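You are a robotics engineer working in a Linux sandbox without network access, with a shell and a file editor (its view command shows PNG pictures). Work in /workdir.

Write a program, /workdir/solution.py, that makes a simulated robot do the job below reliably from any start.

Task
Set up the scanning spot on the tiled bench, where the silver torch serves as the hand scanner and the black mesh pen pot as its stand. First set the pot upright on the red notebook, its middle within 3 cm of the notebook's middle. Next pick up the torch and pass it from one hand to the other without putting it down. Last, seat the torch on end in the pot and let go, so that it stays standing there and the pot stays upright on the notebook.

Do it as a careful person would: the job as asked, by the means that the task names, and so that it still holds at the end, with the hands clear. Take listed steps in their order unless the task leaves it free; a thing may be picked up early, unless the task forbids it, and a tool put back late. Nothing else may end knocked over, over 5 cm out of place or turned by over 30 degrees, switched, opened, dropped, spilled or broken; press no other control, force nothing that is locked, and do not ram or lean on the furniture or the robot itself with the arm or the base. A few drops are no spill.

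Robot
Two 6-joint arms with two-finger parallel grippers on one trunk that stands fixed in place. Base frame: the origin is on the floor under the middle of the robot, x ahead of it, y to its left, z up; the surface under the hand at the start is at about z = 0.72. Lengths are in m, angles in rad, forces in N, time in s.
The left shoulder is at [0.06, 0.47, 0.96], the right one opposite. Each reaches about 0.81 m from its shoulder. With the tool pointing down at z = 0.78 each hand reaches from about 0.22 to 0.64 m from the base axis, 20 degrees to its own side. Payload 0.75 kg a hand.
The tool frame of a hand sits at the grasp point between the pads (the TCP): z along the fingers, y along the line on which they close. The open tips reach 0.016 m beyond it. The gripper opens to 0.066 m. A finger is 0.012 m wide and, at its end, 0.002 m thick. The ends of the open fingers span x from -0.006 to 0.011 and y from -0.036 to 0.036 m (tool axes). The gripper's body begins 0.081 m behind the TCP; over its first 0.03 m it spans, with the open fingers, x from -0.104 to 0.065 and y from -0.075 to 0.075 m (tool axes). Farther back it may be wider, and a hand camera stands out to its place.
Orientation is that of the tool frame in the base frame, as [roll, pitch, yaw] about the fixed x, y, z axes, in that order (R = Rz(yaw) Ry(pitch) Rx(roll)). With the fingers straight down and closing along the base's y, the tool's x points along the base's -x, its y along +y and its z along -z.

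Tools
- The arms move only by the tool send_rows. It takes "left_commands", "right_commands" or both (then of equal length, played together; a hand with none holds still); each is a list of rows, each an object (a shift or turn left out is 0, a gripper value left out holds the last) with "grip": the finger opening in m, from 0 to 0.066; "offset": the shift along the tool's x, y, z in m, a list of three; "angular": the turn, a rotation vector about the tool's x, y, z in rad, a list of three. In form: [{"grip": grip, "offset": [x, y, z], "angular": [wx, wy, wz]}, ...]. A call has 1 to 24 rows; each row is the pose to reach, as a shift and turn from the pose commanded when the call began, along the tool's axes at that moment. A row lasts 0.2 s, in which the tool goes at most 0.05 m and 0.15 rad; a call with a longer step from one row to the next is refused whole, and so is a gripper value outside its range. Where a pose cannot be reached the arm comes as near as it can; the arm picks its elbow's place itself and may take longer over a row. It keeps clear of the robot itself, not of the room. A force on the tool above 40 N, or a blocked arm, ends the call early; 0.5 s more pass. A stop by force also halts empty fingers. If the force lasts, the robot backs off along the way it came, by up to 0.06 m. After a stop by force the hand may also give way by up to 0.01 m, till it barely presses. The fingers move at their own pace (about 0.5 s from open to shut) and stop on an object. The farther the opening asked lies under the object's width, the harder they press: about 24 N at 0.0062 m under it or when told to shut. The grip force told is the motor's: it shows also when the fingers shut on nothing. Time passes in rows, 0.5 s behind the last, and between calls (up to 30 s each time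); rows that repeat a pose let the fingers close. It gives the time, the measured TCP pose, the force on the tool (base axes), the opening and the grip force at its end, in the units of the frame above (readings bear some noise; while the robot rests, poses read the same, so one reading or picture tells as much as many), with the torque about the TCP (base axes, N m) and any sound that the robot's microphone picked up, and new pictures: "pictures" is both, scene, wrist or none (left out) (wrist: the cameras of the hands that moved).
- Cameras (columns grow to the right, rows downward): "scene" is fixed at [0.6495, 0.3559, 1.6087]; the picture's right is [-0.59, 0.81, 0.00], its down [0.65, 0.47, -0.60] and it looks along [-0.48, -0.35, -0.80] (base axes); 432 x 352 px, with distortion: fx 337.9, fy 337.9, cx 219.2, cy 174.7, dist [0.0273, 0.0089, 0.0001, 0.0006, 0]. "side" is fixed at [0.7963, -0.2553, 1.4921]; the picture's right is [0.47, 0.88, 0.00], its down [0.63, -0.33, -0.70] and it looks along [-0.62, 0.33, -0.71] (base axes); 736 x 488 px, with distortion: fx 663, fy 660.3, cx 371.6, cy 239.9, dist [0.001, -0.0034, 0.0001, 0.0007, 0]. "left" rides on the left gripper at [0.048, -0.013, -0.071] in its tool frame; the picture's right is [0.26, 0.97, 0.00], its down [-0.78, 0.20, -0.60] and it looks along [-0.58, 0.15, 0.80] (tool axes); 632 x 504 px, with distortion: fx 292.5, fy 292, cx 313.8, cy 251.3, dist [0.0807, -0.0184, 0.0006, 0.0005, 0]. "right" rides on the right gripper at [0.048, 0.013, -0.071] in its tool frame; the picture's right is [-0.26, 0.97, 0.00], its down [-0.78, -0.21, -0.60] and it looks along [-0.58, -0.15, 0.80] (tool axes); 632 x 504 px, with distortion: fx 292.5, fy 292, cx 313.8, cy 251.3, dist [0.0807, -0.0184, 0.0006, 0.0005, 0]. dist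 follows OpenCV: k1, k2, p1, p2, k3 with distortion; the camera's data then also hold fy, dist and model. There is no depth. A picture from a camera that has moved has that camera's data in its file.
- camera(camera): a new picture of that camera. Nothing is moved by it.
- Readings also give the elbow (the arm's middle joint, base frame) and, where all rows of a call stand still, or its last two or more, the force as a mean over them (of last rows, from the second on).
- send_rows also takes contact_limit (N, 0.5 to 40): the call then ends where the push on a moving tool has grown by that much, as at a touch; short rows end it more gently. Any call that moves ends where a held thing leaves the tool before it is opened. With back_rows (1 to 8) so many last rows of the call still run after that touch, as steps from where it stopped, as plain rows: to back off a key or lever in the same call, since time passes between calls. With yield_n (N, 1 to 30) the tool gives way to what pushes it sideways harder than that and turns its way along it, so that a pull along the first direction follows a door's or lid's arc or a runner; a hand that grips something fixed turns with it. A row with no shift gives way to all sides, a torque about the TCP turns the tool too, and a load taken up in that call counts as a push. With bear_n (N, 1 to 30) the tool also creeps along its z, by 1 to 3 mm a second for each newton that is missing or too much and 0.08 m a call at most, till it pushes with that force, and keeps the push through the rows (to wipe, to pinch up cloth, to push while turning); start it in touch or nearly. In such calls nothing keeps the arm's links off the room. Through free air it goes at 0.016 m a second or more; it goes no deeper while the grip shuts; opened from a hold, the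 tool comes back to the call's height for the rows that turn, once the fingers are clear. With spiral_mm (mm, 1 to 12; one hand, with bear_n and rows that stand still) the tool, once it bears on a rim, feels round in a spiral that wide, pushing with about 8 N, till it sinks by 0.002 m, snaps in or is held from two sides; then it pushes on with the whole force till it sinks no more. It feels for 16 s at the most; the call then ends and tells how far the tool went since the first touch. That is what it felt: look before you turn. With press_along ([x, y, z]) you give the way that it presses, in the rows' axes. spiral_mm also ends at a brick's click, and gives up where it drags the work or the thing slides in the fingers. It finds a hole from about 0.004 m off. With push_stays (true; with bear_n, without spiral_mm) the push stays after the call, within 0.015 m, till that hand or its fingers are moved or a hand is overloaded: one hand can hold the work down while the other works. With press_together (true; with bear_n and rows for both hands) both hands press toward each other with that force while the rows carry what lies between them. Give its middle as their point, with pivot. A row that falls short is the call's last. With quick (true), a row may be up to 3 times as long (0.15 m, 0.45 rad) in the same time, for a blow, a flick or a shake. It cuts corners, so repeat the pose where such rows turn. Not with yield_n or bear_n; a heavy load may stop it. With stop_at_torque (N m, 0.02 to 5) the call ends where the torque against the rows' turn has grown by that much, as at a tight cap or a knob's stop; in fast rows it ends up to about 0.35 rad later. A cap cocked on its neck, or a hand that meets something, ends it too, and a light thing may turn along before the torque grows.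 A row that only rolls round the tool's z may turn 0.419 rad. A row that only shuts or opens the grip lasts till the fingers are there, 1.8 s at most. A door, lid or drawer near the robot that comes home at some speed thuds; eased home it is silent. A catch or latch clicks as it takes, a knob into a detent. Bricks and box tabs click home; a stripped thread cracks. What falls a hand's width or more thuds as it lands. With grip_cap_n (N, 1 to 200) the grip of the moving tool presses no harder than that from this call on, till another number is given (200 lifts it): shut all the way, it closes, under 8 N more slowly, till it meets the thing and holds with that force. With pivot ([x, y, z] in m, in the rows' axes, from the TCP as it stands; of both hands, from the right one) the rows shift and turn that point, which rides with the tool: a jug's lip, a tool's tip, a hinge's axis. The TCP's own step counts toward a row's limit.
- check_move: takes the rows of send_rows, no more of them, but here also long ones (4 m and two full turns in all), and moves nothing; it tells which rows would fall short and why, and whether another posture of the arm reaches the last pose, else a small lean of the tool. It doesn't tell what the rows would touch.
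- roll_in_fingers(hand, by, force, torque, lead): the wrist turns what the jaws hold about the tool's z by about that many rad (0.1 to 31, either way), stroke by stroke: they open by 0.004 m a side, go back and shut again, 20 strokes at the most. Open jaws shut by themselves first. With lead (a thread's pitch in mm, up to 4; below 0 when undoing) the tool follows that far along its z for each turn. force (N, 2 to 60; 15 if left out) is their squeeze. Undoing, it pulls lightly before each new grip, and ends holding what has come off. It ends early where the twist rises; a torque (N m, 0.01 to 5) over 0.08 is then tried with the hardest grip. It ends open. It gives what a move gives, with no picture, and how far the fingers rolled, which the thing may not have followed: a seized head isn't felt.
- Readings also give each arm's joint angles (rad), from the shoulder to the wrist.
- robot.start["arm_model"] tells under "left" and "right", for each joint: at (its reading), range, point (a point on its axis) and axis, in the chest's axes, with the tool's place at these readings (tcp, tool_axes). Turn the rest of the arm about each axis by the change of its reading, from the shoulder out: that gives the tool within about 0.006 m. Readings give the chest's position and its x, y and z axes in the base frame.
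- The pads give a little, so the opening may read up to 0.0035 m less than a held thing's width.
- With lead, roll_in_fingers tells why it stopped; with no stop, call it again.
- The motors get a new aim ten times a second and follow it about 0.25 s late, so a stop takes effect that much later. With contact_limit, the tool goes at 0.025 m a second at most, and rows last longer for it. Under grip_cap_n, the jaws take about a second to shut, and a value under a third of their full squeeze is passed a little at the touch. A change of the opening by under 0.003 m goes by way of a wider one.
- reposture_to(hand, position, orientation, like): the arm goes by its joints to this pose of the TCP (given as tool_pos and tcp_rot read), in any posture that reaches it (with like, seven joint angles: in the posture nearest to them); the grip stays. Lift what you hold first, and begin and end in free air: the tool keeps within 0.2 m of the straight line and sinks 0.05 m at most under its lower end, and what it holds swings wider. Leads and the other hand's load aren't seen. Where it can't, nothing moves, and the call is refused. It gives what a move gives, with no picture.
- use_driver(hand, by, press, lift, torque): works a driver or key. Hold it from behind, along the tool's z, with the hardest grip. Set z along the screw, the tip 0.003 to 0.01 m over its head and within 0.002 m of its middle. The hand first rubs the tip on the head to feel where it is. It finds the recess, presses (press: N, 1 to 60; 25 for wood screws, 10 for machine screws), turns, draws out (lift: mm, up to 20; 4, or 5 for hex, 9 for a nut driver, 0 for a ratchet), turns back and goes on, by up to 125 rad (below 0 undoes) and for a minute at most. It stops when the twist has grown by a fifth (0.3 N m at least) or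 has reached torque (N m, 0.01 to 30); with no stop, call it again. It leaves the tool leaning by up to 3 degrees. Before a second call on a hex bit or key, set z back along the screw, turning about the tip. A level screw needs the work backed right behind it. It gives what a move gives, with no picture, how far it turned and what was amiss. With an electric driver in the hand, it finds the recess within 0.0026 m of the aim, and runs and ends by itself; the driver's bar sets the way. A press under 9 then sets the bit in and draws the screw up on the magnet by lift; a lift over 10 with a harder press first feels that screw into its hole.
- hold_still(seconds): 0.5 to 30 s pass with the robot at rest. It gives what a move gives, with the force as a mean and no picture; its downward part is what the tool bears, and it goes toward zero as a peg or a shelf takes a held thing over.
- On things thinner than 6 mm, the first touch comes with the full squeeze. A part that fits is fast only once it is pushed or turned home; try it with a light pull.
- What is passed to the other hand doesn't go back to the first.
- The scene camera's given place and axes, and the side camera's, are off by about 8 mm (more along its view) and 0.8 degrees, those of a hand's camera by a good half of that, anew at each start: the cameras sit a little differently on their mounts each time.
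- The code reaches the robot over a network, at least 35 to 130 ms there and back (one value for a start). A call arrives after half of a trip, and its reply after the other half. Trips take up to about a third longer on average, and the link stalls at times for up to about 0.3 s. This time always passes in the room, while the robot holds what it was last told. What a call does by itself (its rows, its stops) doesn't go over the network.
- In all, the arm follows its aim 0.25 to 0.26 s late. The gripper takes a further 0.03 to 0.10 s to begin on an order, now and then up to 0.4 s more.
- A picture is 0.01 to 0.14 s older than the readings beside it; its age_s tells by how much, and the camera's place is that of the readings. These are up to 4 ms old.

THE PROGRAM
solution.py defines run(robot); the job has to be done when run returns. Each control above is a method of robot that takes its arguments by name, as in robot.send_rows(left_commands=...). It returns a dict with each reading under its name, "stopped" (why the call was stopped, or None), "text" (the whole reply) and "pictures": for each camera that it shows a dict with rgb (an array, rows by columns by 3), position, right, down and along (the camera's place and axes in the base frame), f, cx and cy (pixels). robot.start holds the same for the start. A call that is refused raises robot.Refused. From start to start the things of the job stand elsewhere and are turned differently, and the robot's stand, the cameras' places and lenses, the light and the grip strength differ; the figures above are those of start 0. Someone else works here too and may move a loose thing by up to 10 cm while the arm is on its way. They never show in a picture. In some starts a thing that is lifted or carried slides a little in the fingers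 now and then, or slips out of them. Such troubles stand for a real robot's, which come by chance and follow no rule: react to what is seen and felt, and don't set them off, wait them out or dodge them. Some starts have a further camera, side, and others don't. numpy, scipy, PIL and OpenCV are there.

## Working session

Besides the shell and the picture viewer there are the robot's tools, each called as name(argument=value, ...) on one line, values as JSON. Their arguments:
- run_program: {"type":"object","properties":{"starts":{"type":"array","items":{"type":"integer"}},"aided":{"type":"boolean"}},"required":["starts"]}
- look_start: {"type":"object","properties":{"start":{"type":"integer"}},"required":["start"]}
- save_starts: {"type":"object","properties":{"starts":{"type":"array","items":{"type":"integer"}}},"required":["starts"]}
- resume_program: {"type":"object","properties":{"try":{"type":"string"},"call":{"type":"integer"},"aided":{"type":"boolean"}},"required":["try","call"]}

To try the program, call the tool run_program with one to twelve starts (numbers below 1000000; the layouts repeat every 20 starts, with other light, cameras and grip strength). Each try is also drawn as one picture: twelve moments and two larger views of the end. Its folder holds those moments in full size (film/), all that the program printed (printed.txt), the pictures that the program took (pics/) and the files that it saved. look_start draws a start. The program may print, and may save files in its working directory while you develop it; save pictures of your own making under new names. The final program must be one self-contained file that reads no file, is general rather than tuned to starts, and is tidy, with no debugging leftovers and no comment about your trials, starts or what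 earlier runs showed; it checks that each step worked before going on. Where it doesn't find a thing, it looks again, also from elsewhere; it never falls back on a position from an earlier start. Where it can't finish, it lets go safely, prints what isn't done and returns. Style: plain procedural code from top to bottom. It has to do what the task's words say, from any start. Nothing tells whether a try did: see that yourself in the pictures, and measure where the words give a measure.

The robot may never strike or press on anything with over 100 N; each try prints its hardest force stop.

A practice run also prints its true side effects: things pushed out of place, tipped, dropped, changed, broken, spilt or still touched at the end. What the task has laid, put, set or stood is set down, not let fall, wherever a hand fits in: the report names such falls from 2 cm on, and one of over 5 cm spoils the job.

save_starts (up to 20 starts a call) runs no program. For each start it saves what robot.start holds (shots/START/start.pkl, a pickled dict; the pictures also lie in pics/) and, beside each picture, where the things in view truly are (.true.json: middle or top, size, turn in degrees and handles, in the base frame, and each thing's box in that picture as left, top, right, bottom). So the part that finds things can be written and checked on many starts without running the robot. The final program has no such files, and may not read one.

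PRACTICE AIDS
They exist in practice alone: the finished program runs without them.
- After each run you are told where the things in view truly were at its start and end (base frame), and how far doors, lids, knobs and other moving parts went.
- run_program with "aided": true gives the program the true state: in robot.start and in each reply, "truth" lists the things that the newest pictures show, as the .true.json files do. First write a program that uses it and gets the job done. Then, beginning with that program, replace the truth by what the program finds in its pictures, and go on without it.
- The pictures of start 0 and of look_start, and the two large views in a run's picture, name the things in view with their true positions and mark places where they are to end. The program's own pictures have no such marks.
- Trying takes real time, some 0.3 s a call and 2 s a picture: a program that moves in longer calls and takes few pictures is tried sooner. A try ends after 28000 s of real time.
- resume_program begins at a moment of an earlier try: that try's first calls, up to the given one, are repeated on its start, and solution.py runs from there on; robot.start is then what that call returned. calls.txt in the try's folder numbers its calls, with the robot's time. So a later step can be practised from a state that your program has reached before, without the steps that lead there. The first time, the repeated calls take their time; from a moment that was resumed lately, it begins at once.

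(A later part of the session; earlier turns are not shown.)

run_program(starts=[120,121,122,123,124,125,126,127,128,129])

```text
start 120: the program ran to its end; ended at 167 s after 104 calls; force stops 0; side effects: none; picture: runs/032_start120/film.png
truly, at the start (base frame, m): pen pot middle [0.287, -0.212, 0.769], turned -15.0 degrees; notebook middle [0.362, 0.087, 0.726], turned 0.0 degrees; torch middle [0.405, 0.297, 0.742], turned 45.0 degrees; low wooden cupboard middle [1.047, -0.862, 0.95], turned -90.0 degrees; marker pen middle [0.33, 0.429, 0.729], turned 0.0 degrees; striped cushion middle [0.68, -0.007, 0.75]
truly, at the end (base frame, m): pen pot middle [0.368, 0.097, 0.782], turned -12.0 degrees; notebook middle [0.362, 0.087, 0.726], turned 0.0 degrees; torch middle [0.364, 0.103, 0.819], turned -68.0 degrees; low wooden cupboard middle [1.047, -0.862, 0.95], turned -90.0 degrees; marker pen middle [0.33, 0.429, 0.729], turned 0.0 degrees; first lid wing of the open box middle [0.373, 0.643, 0.819], turned to 6.0 degrees (shut 90.0, open 0.0); tuck flap of the open box middle [0.383, 0.73, 0.884], turned to 4.0 degrees (shut 90.0, open 0.0)
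truly, parts that move: first lid wing of the open box turns from 90 (shut) to 0 (open) degrees: 6 at the start, 6 to 6 on the way, 6 at the end; tuck flap of the open box turns from 90 (shut) to 0 (open) degrees: 4 at the start, 4 to 4 on the way, 4 at the end; first side wall of the open box turns from 90 (shut) to 0 (open) degrees: 90 at the start, 90 to 90 on the way, 90 at the end; lid of the open box turns from 90 (shut) to -10 (open) degrees: -8 at the start, -8 to -8 on the way, -8 at the end; back wall of the open box turns from 90 (shut) to 0 (open) degrees: 90 at the start, 90 to 90 on the way, 90 at the end; rim fold of the open box turns from 90 (shut) to 0 (open) degrees: 90 at the start, 90 to 90 on the way, 90 at the end; locking flap of the open box turns from 90 (shut) to 0 (open) degrees: 90 at the start, 90 to 90 on the way, 90 at the end
Done.

start 121: the program ran to its end; ended at 168 s after 104 calls; force stops 0; side effects: none; picture: runs/032_start121/film.png
truly, at the start (base frame, m): pen pot middle [0.396, -0.203, 0.769], turned -86.0 degrees; notebook middle [0.305, 0.031, 0.726], turned 6.0 degrees; torch middle [0.296, 0.343, 0.742], turned -158.0 degrees; low wooden cupboard middle [1.047, -0.762, 0.95], turned -90.0 degrees; striped cushion middle [0.68, 0.094, 0.75]; marker pen middle [0.33, 0.439, 0.729], turned 0.0 degrees
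truly, at the end (base frame, m): pen pot middle [0.306, 0.044, 0.782], turned -65.0 degrees; notebook middle [0.305, 0.031, 0.726], turned 6.0 degrees; torch middle [0.303, 0.049, 0.819], turned -74.0 degrees; low wooden cupboard middle [1.047, -0.762, 0.95], turned -90.0 degrees; marker pen middle [0.33, 0.439, 0.729], turned 0.0 degrees
truly, parts that move: first lid wing of the open box turns from 90 (shut) to 0 (open) degrees: 6 at the start, 6 to 6 on the way, 6 at the end; first side wall of the open box turns from 90 (shut) to 0 (open) degrees: 90 at the start, 90 to 90 on the way, 90 at the end
Done.

start 122: the program ran to its end; ended at 164 s after 103 calls; force stops 0; side effects: none; picture: runs/032_start122/film.png
truly, at the start (base frame, m): pen pot middle [0.365, -0.157, 0.769], turned 86.0 degrees; notebook middle [0.399, 0.076, 0.726], turned -10.0 degrees; torch middle [0.412, 0.246, 0.742], turned -170.0 degrees; low wooden cupboard middle [1.147, -1.062, 0.95], turned -90.0 degrees; first lid wing of the open box middle [0.473, 0.443, 0.819], turned to 6.0 degrees (shut 90.0, open 0.0); marker pen middle [0.43, 0.419, 0.729], turned 0.0 degrees; first side wall of the open box middle [0.415, 0.458, 0.748], turned to 90.0 degrees (shut 90.0, open 0.0); tuck flap of the open box middle [0.483, 0.53, 0.884], turned to 4.0 degrees (shut 90.0, open 0.0); first front ear of the open box middle [0.364, 0.478, 0.749], turned to 90.0 degrees (shut 90.0, open 0.0)
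truly, at the end (base frame, m): pen pot middle [0.399, 0.083, 0.782], turned 109.0 degrees; notebook middle [0.399, 0.076, 0.726], turned -10.0 degrees; torch middle [0.394, 0.088, 0.819], turned -74.0 degrees; low wooden cupboard middle [1.147, -1.062, 0.95], turned -90.0 degrees; tuck flap of the open box middle [0.483, 0.53, 0.884], turned to 4.0 degrees (shut 90.0, open 0.0); first lid wing of the open box middle [0.473, 0.443, 0.819], turned to 6.0 degrees (shut 90.0, open 0.0); lid of the open box middle [0.475, 0.53, 0.823], turned to -8.0 degrees (shut 90.0, open -10.0); first side wall of the open box middle [0.415, 0.458, 0.748], turned to 90.0 degrees (shut 90.0, open 0.0); rim fold of the open box middle [0.364, 0.53, 0.775], turned to 90.0 degrees (shut 90.0, open 0.0); marker pen middle [0.43, 0.419, 0.729], turned 0.0 degrees; second lid wing of the open box middle [0.474, 0.616, 0.819], turned to 3.0 degrees (shut 90.0, open 0.0); locking flap of the open box middle [0.366, 0.53, 0.748], turned to 90.0 degrees (shut 90.0, open 0.0); front wall of the open box middle [0.362, 0.53, 0.748], turned to 90.0 degrees (shut 90.0, open 0.0); back wall of the open box middle [0.468, 0.53, 0.748], turned to 90.0 degrees (shut 90.0, open 0.0); open cardboard box middle [0.415, 0.53, 0.721], turned 180.0 degrees; second side wall of the open box middle [0.415, 0.602, 0.748], turned to 90.0 degrees (shut 90.0, open 0.0)
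truly, parts that move: first lid wing of the open box turns from 90 (shut) to 0 (open) degrees: 6 at the start, 6 to 6 on the way, 6 at the end; first side wall of the open box turns from 90 (shut) to 0 (open) degrees: 90 at the start, 90 to 90 on the way, 90 at the end; tuck flap of the open box turns from 90 (shut) to 0 (open) degrees: 4 at the start, 4 to 4 on the way, 4 at the end; first front ear of the open box turns from 90 (shut) to 0 (open) degrees: 90 at the start, 90 to 90 on the way, 90 at the end; first back ear of the open box turns from 90 (shut) to 0 (open) degrees: 90 at the start, 90 to 90 on the way, 90 at the end; lid of the open box turns from 90 (shut) to -10 (open) degrees: -8 at the start, -8 to -8 on the way, -8 at the end; rim fold of the open box turns from 90 (shut) to 0 (open) degrees: 90 at the start, 90 to 90 on the way, 90 at the end; second lid wing of the open box turns from 90 (shut) to 0 (open) degrees: 3 at the start, 3 to 3 on the way, 3 at the end
Done.

start 123: the program ran to its end; ended at 326 s after 200 calls; force stops 0; side effects: none; picture: runs/032_start123/film.png
truly, at the start (base frame, m): pen pot middle [0.323, -0.211, 0.769], turned 63.0 degrees; notebook middle [0.447, 0.014, 0.726], turned 46.0 degrees; torch middle [0.562, 0.148, 0.742], turned 123.0 degrees; low wooden cupboard middle [0.202, -1.208, 0.95], turned -135.0 degrees; striped cushion middle [0.547, -0.344, 0.75]
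truly, at the end (base frame, m): pen pot middle [0.453, 0.024, 0.782], turned 79.0 degrees; notebook middle [0.448, 0.015, 0.726], turned 46.0 degrees; torch middle [0.453, 0.025, 0.819], turned -123.0 degrees; low wooden cupboard middle [0.202, -1.208, 0.95], turned -135.0 degrees; striped cushion middle [0.547, -0.344, 0.75]; marker pen middle [0.606, 0.21, 0.729], turned -45.0 degrees
truly, parts that move: first side wall of the open box turns from 90 (shut) to 0 (open) degrees: 90 at the start, 90 to 90 on the way, 90 at the end; rim fold of the open box turns from 90 (shut) to 0 (open) degrees: 90 at the start, 90 to 90 on the way, 90 at the end; first lid wing of the open box turns from 90 (shut) to 0 (open) degrees: 6 at the start, 6 to 6 on the way, 6 at the end; first front ear of the open box turns from 90 (shut) to 0 (open) degrees: 90 at the start, 90 to 90 on the way, 90 at the end; first back ear of the open box turns from 90 (shut) to 0 (open) degrees: 90 at the start, 90 to 90 on the way, 90 at the end; lid of the open box turns from 90 (shut) to -10 (open) degrees: -8 at the start, -8 to -8 on the way, -8 at the end; locking flap of the open box turns from 90 (shut) to 0 (open) degrees: 90 at the start, 90 to 90 on the way, 90 at the end; front wall of the open box turns from 90 (shut) to 0 (open) degrees: 90 at the start, 90 to 90 on the way, 90 at the end
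Trying again: the torch has slipped from the fingers.
Trying again: the torch has slipped from the fingers.
Trying again: the torch has slipped from the fingers.
Done.

start 124: the program ran to its end; ended at 211 s after 128 calls; force stops 0; side effects: none; picture: runs/032_start124/film.png
truly, at the start (base frame, m): pen pot middle [0.342, -0.019, 0.769], turned -105.0 degrees; notebook middle [0.285, 0.193, 0.726], turned 72.0 degrees; torch middle [0.322, 0.488, 0.742], turned -135.0 degrees; low wooden cupboard middle [0.997, -0.762, 0.95], turned -90.0 degrees; marker pen middle [0.28, 0.586, 0.729], turned 0.0 degrees; striped cushion middle [0.63, 0.093, 0.75]
truly, at the end (base frame, m): pen pot middle [0.287, 0.189, 0.782], turned -90.0 degrees; notebook middle [0.285, 0.193, 0.726], turned 72.0 degrees; torch middle [0.28, 0.196, 0.819], turned -24.0 degrees; low wooden cupboard middle [0.997, -0.762, 0.95], turned -90.0 degrees
truly, parts that move: first lid wing of the open box turns from 90 (shut) to 0 (open) degrees: 6 at the start, 6 to 6 on the way, 6 at the end; first side wall of the open box turns from 90 (shut) to 0 (open) degrees: 90 at the start, 90 to 90 on the way, 90 at the end; tuck flap of the open box turns from 90 (shut) to 0 (open) degrees: 4 at the start, 4 to 4 on the way, 4 at the end; lid of the open box turns from 90 (shut) to -10 (open) degrees: -8 at the start, -8 to -8 on the way, -8 at the end; rim fold of the open box turns from 90 (shut) to 0 (open) degrees: 90 at the start, 90 to 90 on the way, 90 at the end; locking flap of the open box turns from 90 (shut) to 0 (open) degrees: 90 at the start, 90 to 90 on the way, 90 at the end; front wall of the open box turns from 90 (shut) to 0 (open) degrees: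 90 at the start, 90 to 90 on the way, 90 at the end; back wall of the open box turns from 90 (shut) to 0 (open) degrees: 90 at the start, 90 to 90 on the way, 90 at the end
Trying again: the torch is not where it was.
Done.

start 125: the program ran to its end; ended at 169 s after 105 calls; force stops 0; side effects: none; picture: runs/032_start125/film.png
truly, at the start (base frame, m): pen pot middle [0.333, -0.203, 0.769], turned -131.0 degrees; notebook middle [0.428, 0.008, 0.726], turned 99.0 degrees; torch middle [0.629, 0.206, 0.742], turned 176.0 degrees; low wooden cupboard middle [0.237, -1.173, 0.95], turned -135.0 degrees; striped cushion middle [0.583, -0.309, 0.75]
truly, at the end (base frame, m): pen pot middle [0.43, 0.014, 0.782], turned -117.0 degrees; notebook middle [0.428, 0.008, 0.726], turned 99.0 degrees; torch middle [0.43, 0.016, 0.819], turned -89.0 degrees; low wooden cupboard middle [0.237, -1.173, 0.95], turned -135.0 degrees; striped cushion middle [0.583, -0.309, 0.75]
truly, parts that move: first front ear of the second blank turns from 90 (shut) to 0 (open) degrees: 0 at the start, 0 to 0 on the way, 0 at the end; first side wall of the open box turns from 90 (shut) to 0 (open) degrees: 90 at the start, 90 to 90 on the way, 90 at the end; rim fold of the open box turns from 90 (shut) to 0 (open) degrees: 90 at the start, 90 to 90 on the way, 90 at the end; locking flap of the open box turns from 90 (shut) to 0 (open) degrees: 90 at the start, 90 to 90 on the way, 90 at the end; first front ear of the open box turns from 90 (shut) to 0 (open) degrees: 90 at the start, 90 to 90 on the way, 90 at the end; tuck flap of the open box turns from 90 (shut) to 0 (open) degrees: 4 at the start, 4 to 4 on the way, 4 at the end; lid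 of the open box turns from 90 (shut) to -10 (open) degrees: -8 at the start, -8 to -8 on the way, -8 at the end; front wall of the open box turns from 90 (shut) to 0 (open) degrees: 90 at the start, 90 to 90 on the way, 90 at the end
Done.

start 126: the program ran to its end; ended at 179 s after 109 calls; force stops 0; side effects: none; picture: runs/032_start126/film.png
truly, at the start (base frame, m): pen pot middle [0.33, -0.078, 0.769], turned -175.0 degrees; notebook middle [0.536, 0.147, 0.726], turned -112.0 degrees; torch middle [0.716, 0.23, 0.742], turned -69.0 degrees; low wooden cupboard middle [0.237, -1.173, 0.95], turned -135.0 degrees; striped cushion middle [0.583, -0.309, 0.75]
truly, at the end (base frame, m): pen pot middle [0.535, 0.137, 0.782], turned -130.0 degrees; notebook middle [0.536, 0.147, 0.726], turned -112.0 degrees; torch middle [0.537, 0.145, 0.819], turned -93.0 degrees; low wooden cupboard middle [0.237, -1.173, 0.95], turned -135.0 degrees; striped cushion middle [0.583, -0.309, 0.75]
truly, parts that move: first lid wing of the open box turns from 90 (shut) to 0 (open) degrees: 6 at the start, 6 to 6 on the way, 6 at the end; first side wall of the open box turns from 90 (shut) to 0 (open) degrees: 90 at the start, 90 to 90 on the way, 90 at the end; first back ear of the open box turns from 90 (shut) to 0 (open) degrees: 90 at the start, 90 to 90 on the way, 90 at the end; lid of the open box turns from 90 (shut) to -10 (open) degrees: -8 at the start, -8 to -8 on the way, -8 at the end; tuck flap of the open box turns from 90 (shut) to 0 (open) degrees: 4 at the start, 4 to 4 on the way, 4 at the end; rim fold of the open box turns from 90 (shut) to 0 (open) degrees: 90 at the start, 90 to 90 on the way, 90 at the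 end; locking flap of the open box turns from 90 (shut) to 0 (open) degrees: 90 at the start, 90 to 90 on the way, 90 at the end; front wall of the open box turns from 90 (shut) to 0 (open) degrees: 90 at the start, 90 to 90 on the way, 90 at the end
Done.

start 127: the program ran to its end; ended at 202 s after 128 calls; force stops 0; side effects: none; picture: runs/032_start127/film.png
truly, at the start (base frame, m): pen pot middle [0.424, -0.123, 0.769], turned -58.0 degrees; notebook middle [0.47, 0.059, 0.726], turned -99.0 degrees; torch middle [0.441, 0.236, 0.742], turned 33.0 degrees; low wooden cupboard middle [1.197, -0.912, 0.95], turned -90.0 degrees; marker pen middle [0.48, 0.386, 0.729], turned 0.0 degrees
truly, at the end (base frame, m): pen pot middle [0.457, 0.056, 0.782], turned -34.0 degrees; notebook middle [0.47, 0.059, 0.726], turned -99.0 degrees; torch middle [0.453, 0.06, 0.819], turned -62.0 degrees; low wooden cupboard middle [1.197, -0.912, 0.95], turned -90.0 degrees; marker pen middle [0.48, 0.386, 0.729], turned 0.0 degrees; first lid wing of the open box middle [0.523, 0.593, 0.819], turned to 6.0 degrees (shut 90.0, open 0.0); first side wall of the open box middle [0.465, 0.608, 0.748], turned to 90.0 degrees (shut 90.0, open 0.0); lid of the open box middle [0.525, 0.68, 0.823], turned to -8.0 degrees (shut 90.0, open -10.0)
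truly, parts that move: first lid wing of the open box turns from 90 (shut) to 0 (open) degrees: 6 at the start, 6 to 6 on the way, 6 at the end; first side wall of the open box turns from 90 (shut) to 0 (open) degrees: 90 at the start, 90 to 90 on the way, 90 at the end; tuck flap of the open box turns from 90 (shut) to 0 (open) degrees: 4 at the start, 4 to 4 on the way, 4 at the end; first back ear of the open box turns from 90 (shut) to 0 (open) degrees: 90 at the start, 90 to 90 on the way, 90 at the end; rim fold of the open box turns from 90 (shut) to 0 (open) degrees: 90 at the start, 90 to 90 on the way, 90 at the end; lid of the open box turns from 90 (shut) to -10 (open) degrees: -8 at the start, -8 to -8 on the way, -8 at the end; locking flap of the open box turns from 90 (shut) to 0 (open) degrees: 90 at the start, 90 to 90 on the way, 90 at the end; front wall of the open box turns from 90 (shut) to 0 (open) degrees: 90 at the start, 90 to 90 on the way, 90 at the end
Trying again: the pot is not where it was.
Done.

start 128: the program ran to its end; ended at 183 s after 107 calls; force stops 0; side effects: none; picture: runs/032_start128/film.png
truly, at the start (base frame, m): pen pot middle [0.494, -0.249, 0.769], turned 143.0 degrees; notebook middle [0.41, 0.075, 0.726], turned 30.0 degrees; torch middle [0.493, 0.291, 0.742], turned -150.0 degrees; low wooden cupboard middle [1.147, -0.962, 0.95], turned -90.0 degrees; marker pen middle [0.43, 0.379, 0.729], turned 0.0 degrees
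truly, at the end (base frame, m): pen pot middle [0.405, 0.076, 0.782], turned -159.0 degrees; notebook middle [0.41, 0.075, 0.726], turned 30.0 degrees; torch middle [0.403, 0.08, 0.819], turned -62.0 degrees; low wooden cupboard middle [1.147, -0.962, 0.95], turned -90.0 degrees; first lid wing of the open box middle [0.473, 0.543, 0.819], turned to 6.0 degrees (shut 90.0, open 0.0); tuck flap of the open box middle [0.483, 0.63, 0.884], turned to 4.0 degrees (shut 90.0, open 0.0); marker pen middle [0.43, 0.379, 0.729], turned 0.0 degrees; lid of the open box middle [0.475, 0.63, 0.823], turned to -8.0 degrees (shut 90.0, open -10.0); first side wall of the open box middle [0.415, 0.558, 0.748], turned to 90.0 degrees (shut 90.0, open 0.0); rim fold of the open box middle [0.364, 0.63, 0.775], turned to 90.0 degrees (shut 90.0, open 0.0)
truly, parts that move: first lid wing of the open box turns from 90 (shut) to 0 (open) degrees: 6 at the start, 6 to 6 on the way, 6 at the end; tuck flap of the open box turns from 90 (shut) to 0 (open) degrees: 4 at the start, 4 to 4 on the way, 4 at the end; lid of the open box turns from 90 (shut) to -10 (open) degrees: -8 at the start, -8 to -8 on the way, -8 at the end; first side wall of the open box turns from 90 (shut) to 0 (open) degrees: 90 at the start, 90 to 90 on the way, 90 at the end; rim fold of the open box turns from 90 (shut) to 0 (open) degrees: 90 at the start, 90 to 90 on the way, 90 at the end; locking flap of the open box turns from 90 (shut) to 0 (open) degrees: 90 at the start, 90 to 90 on the way, 90 at the end; front wall of the open box turns from 90 (shut) to 0 (open) degrees: 90 at the start, 90 to 90 on the way, 90 at the end; back wall of the open box turns from 90 (shut) to 0 (open) degrees: 90 at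 the start, 90 to 90 on the way, 90 at the end
Done.

start 129: the program ran to its end; ended at 154 s after 90 calls; force stops 0; side effects: none; picture: runs/032_start129/film.png
truly, at the start (base frame, m): pen pot middle [0.317, 0.052, 0.769], turned -166.0 degrees; notebook middle [0.328, 0.242, 0.726], turned -62.0 degrees; torch middle [0.336, 0.443, 0.742], turned -153.0 degrees; low wooden cupboard middle [1.047, -0.662, 0.95], turned -90.0 degrees; marker pen middle [0.33, 0.546, 0.729], turned 0.0 degrees
truly, at the end (base frame, m): pen pot middle [0.333, 0.249, 0.782], turned -142.0 degrees; notebook middle [0.328, 0.242, 0.726], turned -62.0 degrees; torch middle [0.33, 0.251, 0.819], turned -55.0 degrees; low wooden cupboard middle [1.047, -0.662, 0.95], turned -90.0 degrees; marker pen middle [0.33, 0.546, 0.729], turned 0.0 degrees; upper wooden drawer middle [0.722, -0.659, 1.063], slid to 0.0 (shut 0.0, open 0.28)
truly, parts that move: upper wooden drawer slides from 0 (shut) to 280 (open) mm: 0 at the start, 0 to 0 on the way, 0 at the end; first lid wing of the open box turns from 90 (shut) to 0 (open) degrees: 6 at the start, 6 to 6 on the way, 6 at the end; first side wall of the open box turns from 90 (shut) to 0 (open) degrees: 90 at the start, 90 to 90 on the way, 90 at the end; first back ear of the open box turns from 90 (shut) to 0 (open) degrees: 90 at the start, 90 to 90 on the way, 90 at the end
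Done.
```

run_program(starts=[130,131,132,133,134,135,136,137,138,139])

```text
start 130: the program ran to its end; ended at 155 s after 97 calls; force stops 0; side effects: none; picture: runs/033_start130/film.png
truly, at the start (base frame, m): pen pot middle [0.327, -0.155, 0.769], turned -128.0 degrees; notebook middle [0.338, 0.033, 0.726], turned 107.0 degrees; torch middle [0.342, 0.35, 0.742], turned -100.0 degrees; low wooden cupboard middle [1.047, -0.862, 0.95], turned -90.0 degrees; marker pen middle [0.33, 0.461, 0.729], turned 0.0 degrees; striped cushion middle [0.68, -0.007, 0.75]
truly, at the end (base frame, m): pen pot middle [0.339, 0.047, 0.782], turned -120.0 degrees; notebook middle [0.338, 0.033, 0.726], turned 107.0 degrees; torch middle [0.337, 0.054, 0.819], turned -87.0 degrees; low wooden cupboard middle [1.047, -0.862, 0.95], turned -90.0 degrees; marker pen middle [0.33, 0.461, 0.729], turned 0.0 degrees; first lid wing of the open box middle [0.373, 0.643, 0.819], turned to 6.0 degrees (shut 90.0, open 0.0)
truly, parts that move: first lid wing of the open box turns from 90 (shut) to 0 (open) degrees: 6 at the start, 6 to 6 on the way, 6 at the end; first side wall of the open box turns from 90 (shut) to 0 (open) degrees: 90 at the start, 90 to 90 on the way, 90 at the end; lid of the open box turns from 90 (shut) to -10 (open) degrees: -8 at the start, -8 to -8 on the way, -8 at the end; rim fold of the open box turns from 90 (shut) to 0 (open) degrees: 90 at the start, 90 to 90 on the way, 90 at the end; locking flap of the open box turns from 90 (shut) to 0 (open) degrees: 90 at the start, 90 to 90 on the way, 90 at the end; front wall of the open box turns from 90 (shut) to 0 (open) degrees: 90 at the start, 90 to 90 on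 the way, 90 at the end; back wall of the open box turns from 90 (shut) to 0 (open) degrees: 90 at the start, 90 to 90 on the way, 90 at the end; first back ear of the open box turns from 90 (shut) to 0 (open) degrees: 90 at the start, 90 to 90 on the way, 90 at the end
Done.

start 131: the program ran to its end; ended at 167 s after 102 calls; force stops 0; side effects: none; picture: runs/033_start131/film.png
truly, at the start (base frame, m): pen pot middle [0.308, -0.214, 0.769], turned 74.0 degrees; notebook middle [0.386, 0.016, 0.726], turned -127.0 degrees; torch middle [0.528, 0.151, 0.742], turned -154.0 degrees; low wooden cupboard middle [0.202, -1.208, 0.95], turned -135.0 degrees; marker pen middle [0.624, 0.228, 0.729], turned -45.0 degrees
truly, at the end (base frame, m): pen pot middle [0.387, 0.03, 0.782], turned 83.0 degrees; notebook middle [0.386, 0.016, 0.726], turned -127.0 degrees; torch middle [0.384, 0.034, 0.819], turned -74.0 degrees; low wooden cupboard middle [0.202, -1.208, 0.95], turned -135.0 degrees; striped cushion middle [0.547, -0.344, 0.75]; marker pen middle [0.624, 0.228, 0.729], turned -45.0 degrees
truly, parts that move: first lid wing of the open box turns from 90 (shut) to 0 (open) degrees: 6 at the start, 6 to 6 on the way, 6 at the end; first side wall of the open box turns from 90 (shut) to 0 (open) degrees: 90 at the start, 90 to 90 on the way, 90 at the end; first front ear of the open box turns from 90 (shut) to 0 (open) degrees: 90 at the start, 90 to 90 on the way, 90 at the end; tuck flap of the open box turns from 90 (shut) to 0 (open) degrees: 4 at the start, 4 to 4 on the way, 4 at the end; rim fold of the open box turns from 90 (shut) to 0 (open) degrees: 90 at the start, 90 to 90 on the way, 90 at the end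; lid of the open box turns from 90 (shut) to -10 (open) degrees: -8 at the start, -8 to -8 on the way, -8 at the end; front wall of the open box turns from 90 (shut) to 0 (open) degrees: 90 at the start, 90 to 90 on the way, 90 at the end; first back ear of the open box turns from 90 (shut) to 0 (open) degrees: 90 at the start, 90 to 90 on the way, 90 at the end
Done.

start 132: the program ran to its end; ended at 200 s after 117 calls; force stops 0; side effects: none; picture: runs/033_start132/film.png
truly, at the start (base frame, m): pen pot middle [0.316, -0.152, 0.769], turned 89.0 degrees; notebook middle [0.415, 0.11, 0.726], turned 83.0 degrees; torch middle [0.434, 0.291, 0.742], turned 17.0 degrees; low wooden cupboard middle [1.097, -0.912, 0.95], turned -90.0 degrees; marker pen middle [0.38, 0.379, 0.729], turned 0.0 degrees
truly, at the end (base frame, m): pen pot middle [0.417, 0.108, 0.782], turned 113.0 degrees; notebook middle [0.415, 0.11, 0.726], turned 83.0 degrees; torch middle [0.418, 0.113, 0.819], turned -87.0 degrees; low wooden cupboard middle [1.097, -0.912, 0.95], turned -90.0 degrees; marker pen middle [0.38, 0.379, 0.729], turned 0.0 degrees; first lid wing of the open box middle [0.423, 0.593, 0.819], turned to 6.0 degrees (shut 90.0, open 0.0); tuck flap of the open box middle [0.433, 0.68, 0.884], turned to 4.0 degrees (shut 90.0, open 0.0); lid of the open box middle [0.425, 0.68, 0.823], turned to -8.0 degrees (shut 90.0, open -10.0); first side wall of the open box middle [0.365, 0.608, 0.748], turned to 90.0 degrees (shut 90.0, open 0.0)
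truly, parts that move: first lid wing of the open box turns from 90 (shut) to 0 (open) degrees: 6 at the start, 6 to 6 on the way, 6 at the end; tuck flap of the open box turns from 90 (shut) to 0 (open) degrees: 4 at the start, 4 to 4 on the way, 4 at the end; lid of the open box turns from 90 (shut) to -10 (open) degrees: -8 at the start, -8 to -8 on the way, -8 at the end; first side wall of the open box turns from 90 (shut) to 0 (open) degrees: 90 at the start, 90 to 90 on the way, 90 at the end; rim fold of the open box turns from 90 (shut) to 0 (open) degrees: 90 at the start, 90 to 90 on the way, 90 at the end; locking flap of the open box turns from 90 (shut) to 0 (open) degrees: 90 at the start, 90 to 90 on the way, 90 at the end; back wall of the open box turns from 90 (shut) to 0 (open) degrees: 90 at the start, 90 to 90 on the way, 90 at the end; front wall of the open box turns from 90 (shut) to 0 (open) degrees: 90 at the start, 90 to 90 on the way, 90 at the end
Trying again: the pot is not where it was.
Done.

start 133: the program ran to its end; ended at 162 s after 106 calls; force stops 0; side effects: none; picture: runs/033_start133/film.png
truly, at the start (base frame, m): pen pot middle [0.351, -0.161, 0.769], turned -127.0 degrees; notebook middle [0.467, -0.035, 0.726], turned 42.0 degrees; torch middle [0.583, 0.065, 0.742], turned 147.0 degrees; low wooden cupboard middle [0.237, -1.244, 0.95], turned -135.0 degrees; striped cushion middle [0.582, -0.38, 0.75]
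truly, at the end (base frame, m): pen pot middle [0.47, -0.02, 0.782], turned -115.0 degrees; notebook middle [0.467, -0.035, 0.726], turned 42.0 degrees; torch middle [0.466, -0.018, 0.819], turned -59.0 degrees; low wooden cupboard middle [0.237, -1.244, 0.95], turned -135.0 degrees; striped cushion middle [0.582, -0.38, 0.75]
truly, parts that move: first lid wing of the open box turns from 90 (shut) to 0 (open) degrees: 6 at the start, 6 to 6 on the way, 6 at the end; first side wall of the open box turns from 90 (shut) to 0 (open) degrees: 90 at the start, 90 to 90 on the way, 90 at the end; first back ear of the open box turns from 90 (shut) to 0 (open) degrees: 90 at the start, 90 to 90 on the way, 90 at the end; lid of the open box turns from 90 (shut) to -10 (open) degrees: -8 at the start, -8 to -8 on the way, -8 at the end; rim fold of the open box turns from 90 (shut) to 0 (open) degrees: 90 at the start, 90 to 90 on the way, 90 at the end; locking flap of the open box turns from 90 (shut) to 0 (open) degrees: 90 at the start, 90 to 90 on the way, 90 at the end; front wall of the open box turns from 90 (shut) to 0 (open) degrees: 90 at the start, 90 to 90 on the way, 90 at the end; back wall of the open box turns from 90 (shut) to 0 (open) degrees: 90 at the start, 90 to 90 on the way, 90 at the end
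Done.

start 134: the program ran to its end; ended at 172 s after 110 calls; force stops 0; side effects: none; picture: runs/033_start134/film.png
truly, at the start (base frame, m): pen pot middle [0.327, -0.144, 0.769], turned -146.0 degrees; notebook middle [0.483, 0.097, 0.726], turned 116.0 degrees; torch middle [0.631, 0.243, 0.742], turned 101.0 degrees; low wooden cupboard middle [0.237, -1.173, 0.95], turned -135.0 degrees; striped cushion middle [0.582, -0.309, 0.75]
truly, at the end (base frame, m): pen pot middle [0.477, 0.096, 0.782], turned -141.0 degrees; notebook middle [0.483, 0.097, 0.726], turned 116.0 degrees; torch middle [0.477, 0.093, 0.819], turned -78.0 degrees; low wooden cupboard middle [0.237, -1.173, 0.95], turned -135.0 degrees; striped cushion middle [0.582, -0.309, 0.75]; marker pen middle [0.677, 0.356, 0.729], turned -45.0 degrees
truly, parts that move: first lid wing of the open box turns from 90 (shut) to 0 (open) degrees: 6 at the start, 6 to 6 on the way, 6 at the end; first side wall of the open box turns from 90 (shut) to 0 (open) degrees: 90 at the start, 90 to 90 on the way, 90 at the end; first front ear of the open box turns from 90 (shut) to 0 (open) degrees: 90 at the start, 90 to 90 on the way, 90 at the end; first back ear of the open box turns from 90 (shut) to 0 (open) degrees: 90 at the start, 90 to 90 on the way, 90 at the end; rim fold of the open box turns from 90 (shut) to 0 (open) degrees: 90 at the start, 90 to 90 on the way, 90 at the end; lid of the open box turns from 90 (shut) to -10 (open) degrees: -8 at the start, -8 to -8 on the way, -8 at the end; front wall of the open box turns from 90 (shut) to 0 (open) degrees: 90 at the start, 90 to 90 on the way, 90 at the end; back wall of the open box turns from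 90 (shut) to 0 (open) degrees: 90 at the start, 90 to 90 on the way, 90 at the end
Done.

start 135: the program ran to its end; ended at 158 s after 101 calls; force stops 0; side effects: none; picture: runs/033_start135/film.png
truly, at the start (base frame, m): pen pot middle [0.317, -0.293, 0.769], turned 21.0 degrees; notebook middle [0.489, -0.004, 0.726], turned 165.0 degrees; torch middle [0.709, 0.161, 0.742], turned 139.0 degrees; low wooden cupboard middle [0.272, -1.208, 0.95], turned -135.0 degrees; striped cushion middle [0.618, -0.344, 0.75]
truly, at the end (base frame, m): pen pot middle [0.471, -0.002, 0.782], turned 36.0 degrees; notebook middle [0.489, -0.004, 0.726], turned 165.0 degrees; torch middle [0.476, 0.004, 0.819], turned -82.0 degrees; low wooden cupboard middle [0.272, -1.208, 0.95], turned -135.0 degrees; striped cushion middle [0.618, -0.344, 0.75]
truly, parts that move: first lid wing of the open box turns from 90 (shut) to 0 (open) degrees: 6 at the start, 6 to 6 on the way, 6 at the end; first side wall of the open box turns from 90 (shut) to 0 (open) degrees: 90 at the start, 90 to 90 on the way, 90 at the end; tuck flap of the open box turns from 90 (shut) to 0 (open) degrees: 4 at the start, 4 to 4 on the way, 4 at the end; lid of the open box turns from 90 (shut) to -10 (open) degrees: -8 at the start, -8 to -8 on the way, -8 at the end; rim fold of the open box turns from 90 (shut) to 0 (open) degrees: 90 at the start, 90 to 90 on the way, 90 at the end; locking flap of the open box turns from 90 (shut) to 0 (open) degrees: 90 at the start, 90 to 90 on the way, 90 at the end; front wall of the open box turns from 90 (shut) to 0 (open) degrees: 90 at the start, 90 to 90 on the way, 90 at the end; back wall of the open box turns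 from 90 (shut) to 0 (open) degrees: 90 at the start, 90 to 90 on the way, 90 at the end
Done.

start 136: the program ran to its end; ended at 172 s after 106 calls; force stops 0; side effects: none; picture: runs/033_start136/film.png
truly, at the start (base frame, m): pen pot middle [0.351, -0.195, 0.769], turned 52.0 degrees; notebook middle [0.375, 0.107, 0.726], turned 87.0 degrees; torch middle [0.488, 0.318, 0.742], turned -90.0 degrees; low wooden cupboard middle [1.097, -0.912, 0.95], turned -90.0 degrees; marker pen middle [0.38, 0.419, 0.729], turned 0.0 degrees
truly, at the end (base frame, m): pen pot middle [0.367, 0.107, 0.782], turned 96.0 degrees; notebook middle [0.375, 0.107, 0.726], turned 86.0 degrees; torch middle [0.362, 0.108, 0.819], turned -4.0 degrees; low wooden cupboard middle [1.097, -0.912, 0.95], turned -90.0 degrees; first lid wing of the open box middle [0.423, 0.594, 0.819], turned to 6.0 degrees (shut 90.0, open 0.0); marker pen middle [0.38, 0.419, 0.729], turned 0.0 degrees; tuck flap of the open box middle [0.433, 0.68, 0.884], turned to 4.0 degrees (shut 90.0, open 0.0); lid of the open box middle [0.425, 0.68, 0.823], turned to -8.0 degrees (shut 90.0, open -10.0); first side wall of the open box middle [0.365, 0.608, 0.748], turned to 90.0 degrees (shut 90.0, open 0.0)
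truly, parts that move: first lid wing of the open box turns from 90 (shut) to 0 (open) degrees: 6 at the start, 6 to 6 on the way, 6 at the end; tuck flap of the open box turns from 90 (shut) to 0 (open) degrees: 4 at the start, 4 to 4 on the way, 4 at the end; lid of the open box turns from 90 (shut) to -10 (open) degrees: -8 at the start, -8 to -8 on the way, -8 at the end; first side wall of the open box turns from 90 (shut) to 0 (open) degrees: 90 at the start, 90 to 90 on the way, 90 at the end; rim fold of the open box turns from 90 (shut) to 0 (open) degrees: 90 at the start, 90 to 90 on the way, 90 at the end; back wall of the open box turns from 90 (shut) to 0 (open) degrees: 90 at the start, 90 to 90 on the way, 90 at the end; locking flap of the open box turns from 90 (shut) to 0 (open) degrees: 90 at the start, 90 to 90 on the way, 90 at the end; front wall of the open box turns from 90 (shut) to 0 (open) degrees: 90 at the start, 90 to 90 on the way, 90 at the end
Done.

start 137: the program ran to its end; ended at 173 s after 104 calls; force stops 0; side effects: none; picture: runs/033_start137/film.png
truly, at the start (base frame, m): pen pot middle [0.326, -0.168, 0.769], turned -113.0 degrees; notebook middle [0.349, 0.132, 0.726], turned -82.0 degrees; torch middle [0.299, 0.383, 0.742], turned -110.0 degrees; low wooden cupboard middle [1.047, -0.712, 0.95], turned -90.0 degrees; striped cushion middle [0.68, 0.144, 0.75]; marker pen middle [0.33, 0.493, 0.729], turned 0.0 degrees
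truly, at the end (base frame, m): pen pot middle [0.34, 0.124, 0.782], turned -59.0 degrees; notebook middle [0.349, 0.132, 0.726], turned -82.0 degrees; torch middle [0.338, 0.127, 0.819], turned -69.0 degrees; low wooden cupboard middle [1.047, -0.712, 0.95], turned -90.0 degrees; marker pen middle [0.33, 0.493, 0.729], turned 0.0 degrees
Done.

start 138: the program ran to its end; ended at 479 s after 273 calls; force stops 0; side effects: none; picture: runs/033_start138/film.png
truly, at the start (base frame, m): pen pot middle [0.234, -0.31, 0.769], turned 126.0 degrees; notebook middle [0.417, -0.016, 0.726], turned -126.0 degrees; torch middle [0.545, 0.074, 0.742], turned 139.0 degrees; low wooden cupboard middle [0.272, -1.208, 0.95], turned -135.0 degrees
truly, at the end (base frame, m): pen pot middle [0.42, -0.015, 0.782], turned 138.0 degrees; notebook middle [0.419, -0.016, 0.726], turned -126.0 degrees; torch middle [0.412, -0.008, 0.819], turned 120.0 degrees; low wooden cupboard middle [0.272, -1.208, 0.95], turned -135.0 degrees; striped cushion middle [0.618, -0.344, 0.75]
truly, parts that move: first lid wing of the open box turns from 90 (shut) to 0 (open) degrees: 6 at the start, 6 to 6 on the way, 6 at the end; first side wall of the open box turns from 90 (shut) to 0 (open) degrees: 90 at the start, 90 to 90 on the way, 90 at the end; tuck flap of the open box turns from 90 (shut) to 0 (open) degrees: 4 at the start, 4 to 4 on the way, 4 at the end
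Trying again: the torch is not to be seen in the hand that offers it.
Trying again: the torch is not to be seen in the hand that offers it.
Trying again: the torch is not to be seen in the hand that offers it.
Trying again: the torch is too far off for this grasp.
Trying again: the torch is too far off for this grasp.
Trying again: the torch has slipped from the fingers.
Trying again: the torch has slipped from the fingers.
Done.

start 139: the program ran to its end; ended at 146 s after 96 calls; force stops 0; side effects: none; picture: runs/033_start139/film.png
truly, at the start (base frame, m): pen pot middle [0.322, -0.168, 0.769], turned 48.0 degrees; notebook middle [0.4, -0.031, 0.726], turned 56.0 degrees; torch middle [0.523, 0.136, 0.742], turned -44.0 degrees; low wooden cupboard middle [0.202, -1.208, 0.95], turned -135.0 degrees; striped cushion middle [0.547, -0.344, 0.75]
truly, at the end (base frame, m): pen pot middle [0.4, -0.019, 0.782], turned 52.0 degrees; notebook middle [0.4, -0.031, 0.726], turned 55.0 degrees; torch middle [0.393, -0.012, 0.819], turned -75.0 degrees; low wooden cupboard middle [0.202, -1.208, 0.95], turned -135.0 degrees; striped cushion middle [0.547, -0.344, 0.75]; marker pen middle [0.598, 0.202, 0.729], turned -45.0 degrees
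truly, parts that move: first lid wing of the open box turns from 90 (shut) to 0 (open) degrees: 6 at the start, 6 to 6 on the way, 6 at the end; first side wall of the open box turns from 90 (shut) to 0 (open) degrees: 90 at the start, 90 to 90 on the way, 90 at the end; first front ear of the open box turns from 90 (shut) to 0 (open) degrees: 90 at the start, 90 to 90 on the way, 90 at the end; lid of the open box turns from 90 (shut) to -10 (open) degrees: -8 at the start, -8 to -8 on the way, -8 at the end; tuck flap of the open box turns from 90 (shut) to 0 (open) degrees: 4 at the start, 4 to 4 on the way, 4 at the end; rim fold of the open box turns from 90 (shut) to 0 (open) degrees: 90 at the start, 90 to 90 on the way, 90 at the end; locking flap of the open box turns from 90 (shut) to 0 (open) degrees: 90 at the start, 90 to 90 on the way, 90 at the end; front wall of the open box turns from 90 (shut) to 0 (open) degrees: 90 at the start, 90 to 90 on the way, 90 at the end
Done.
```

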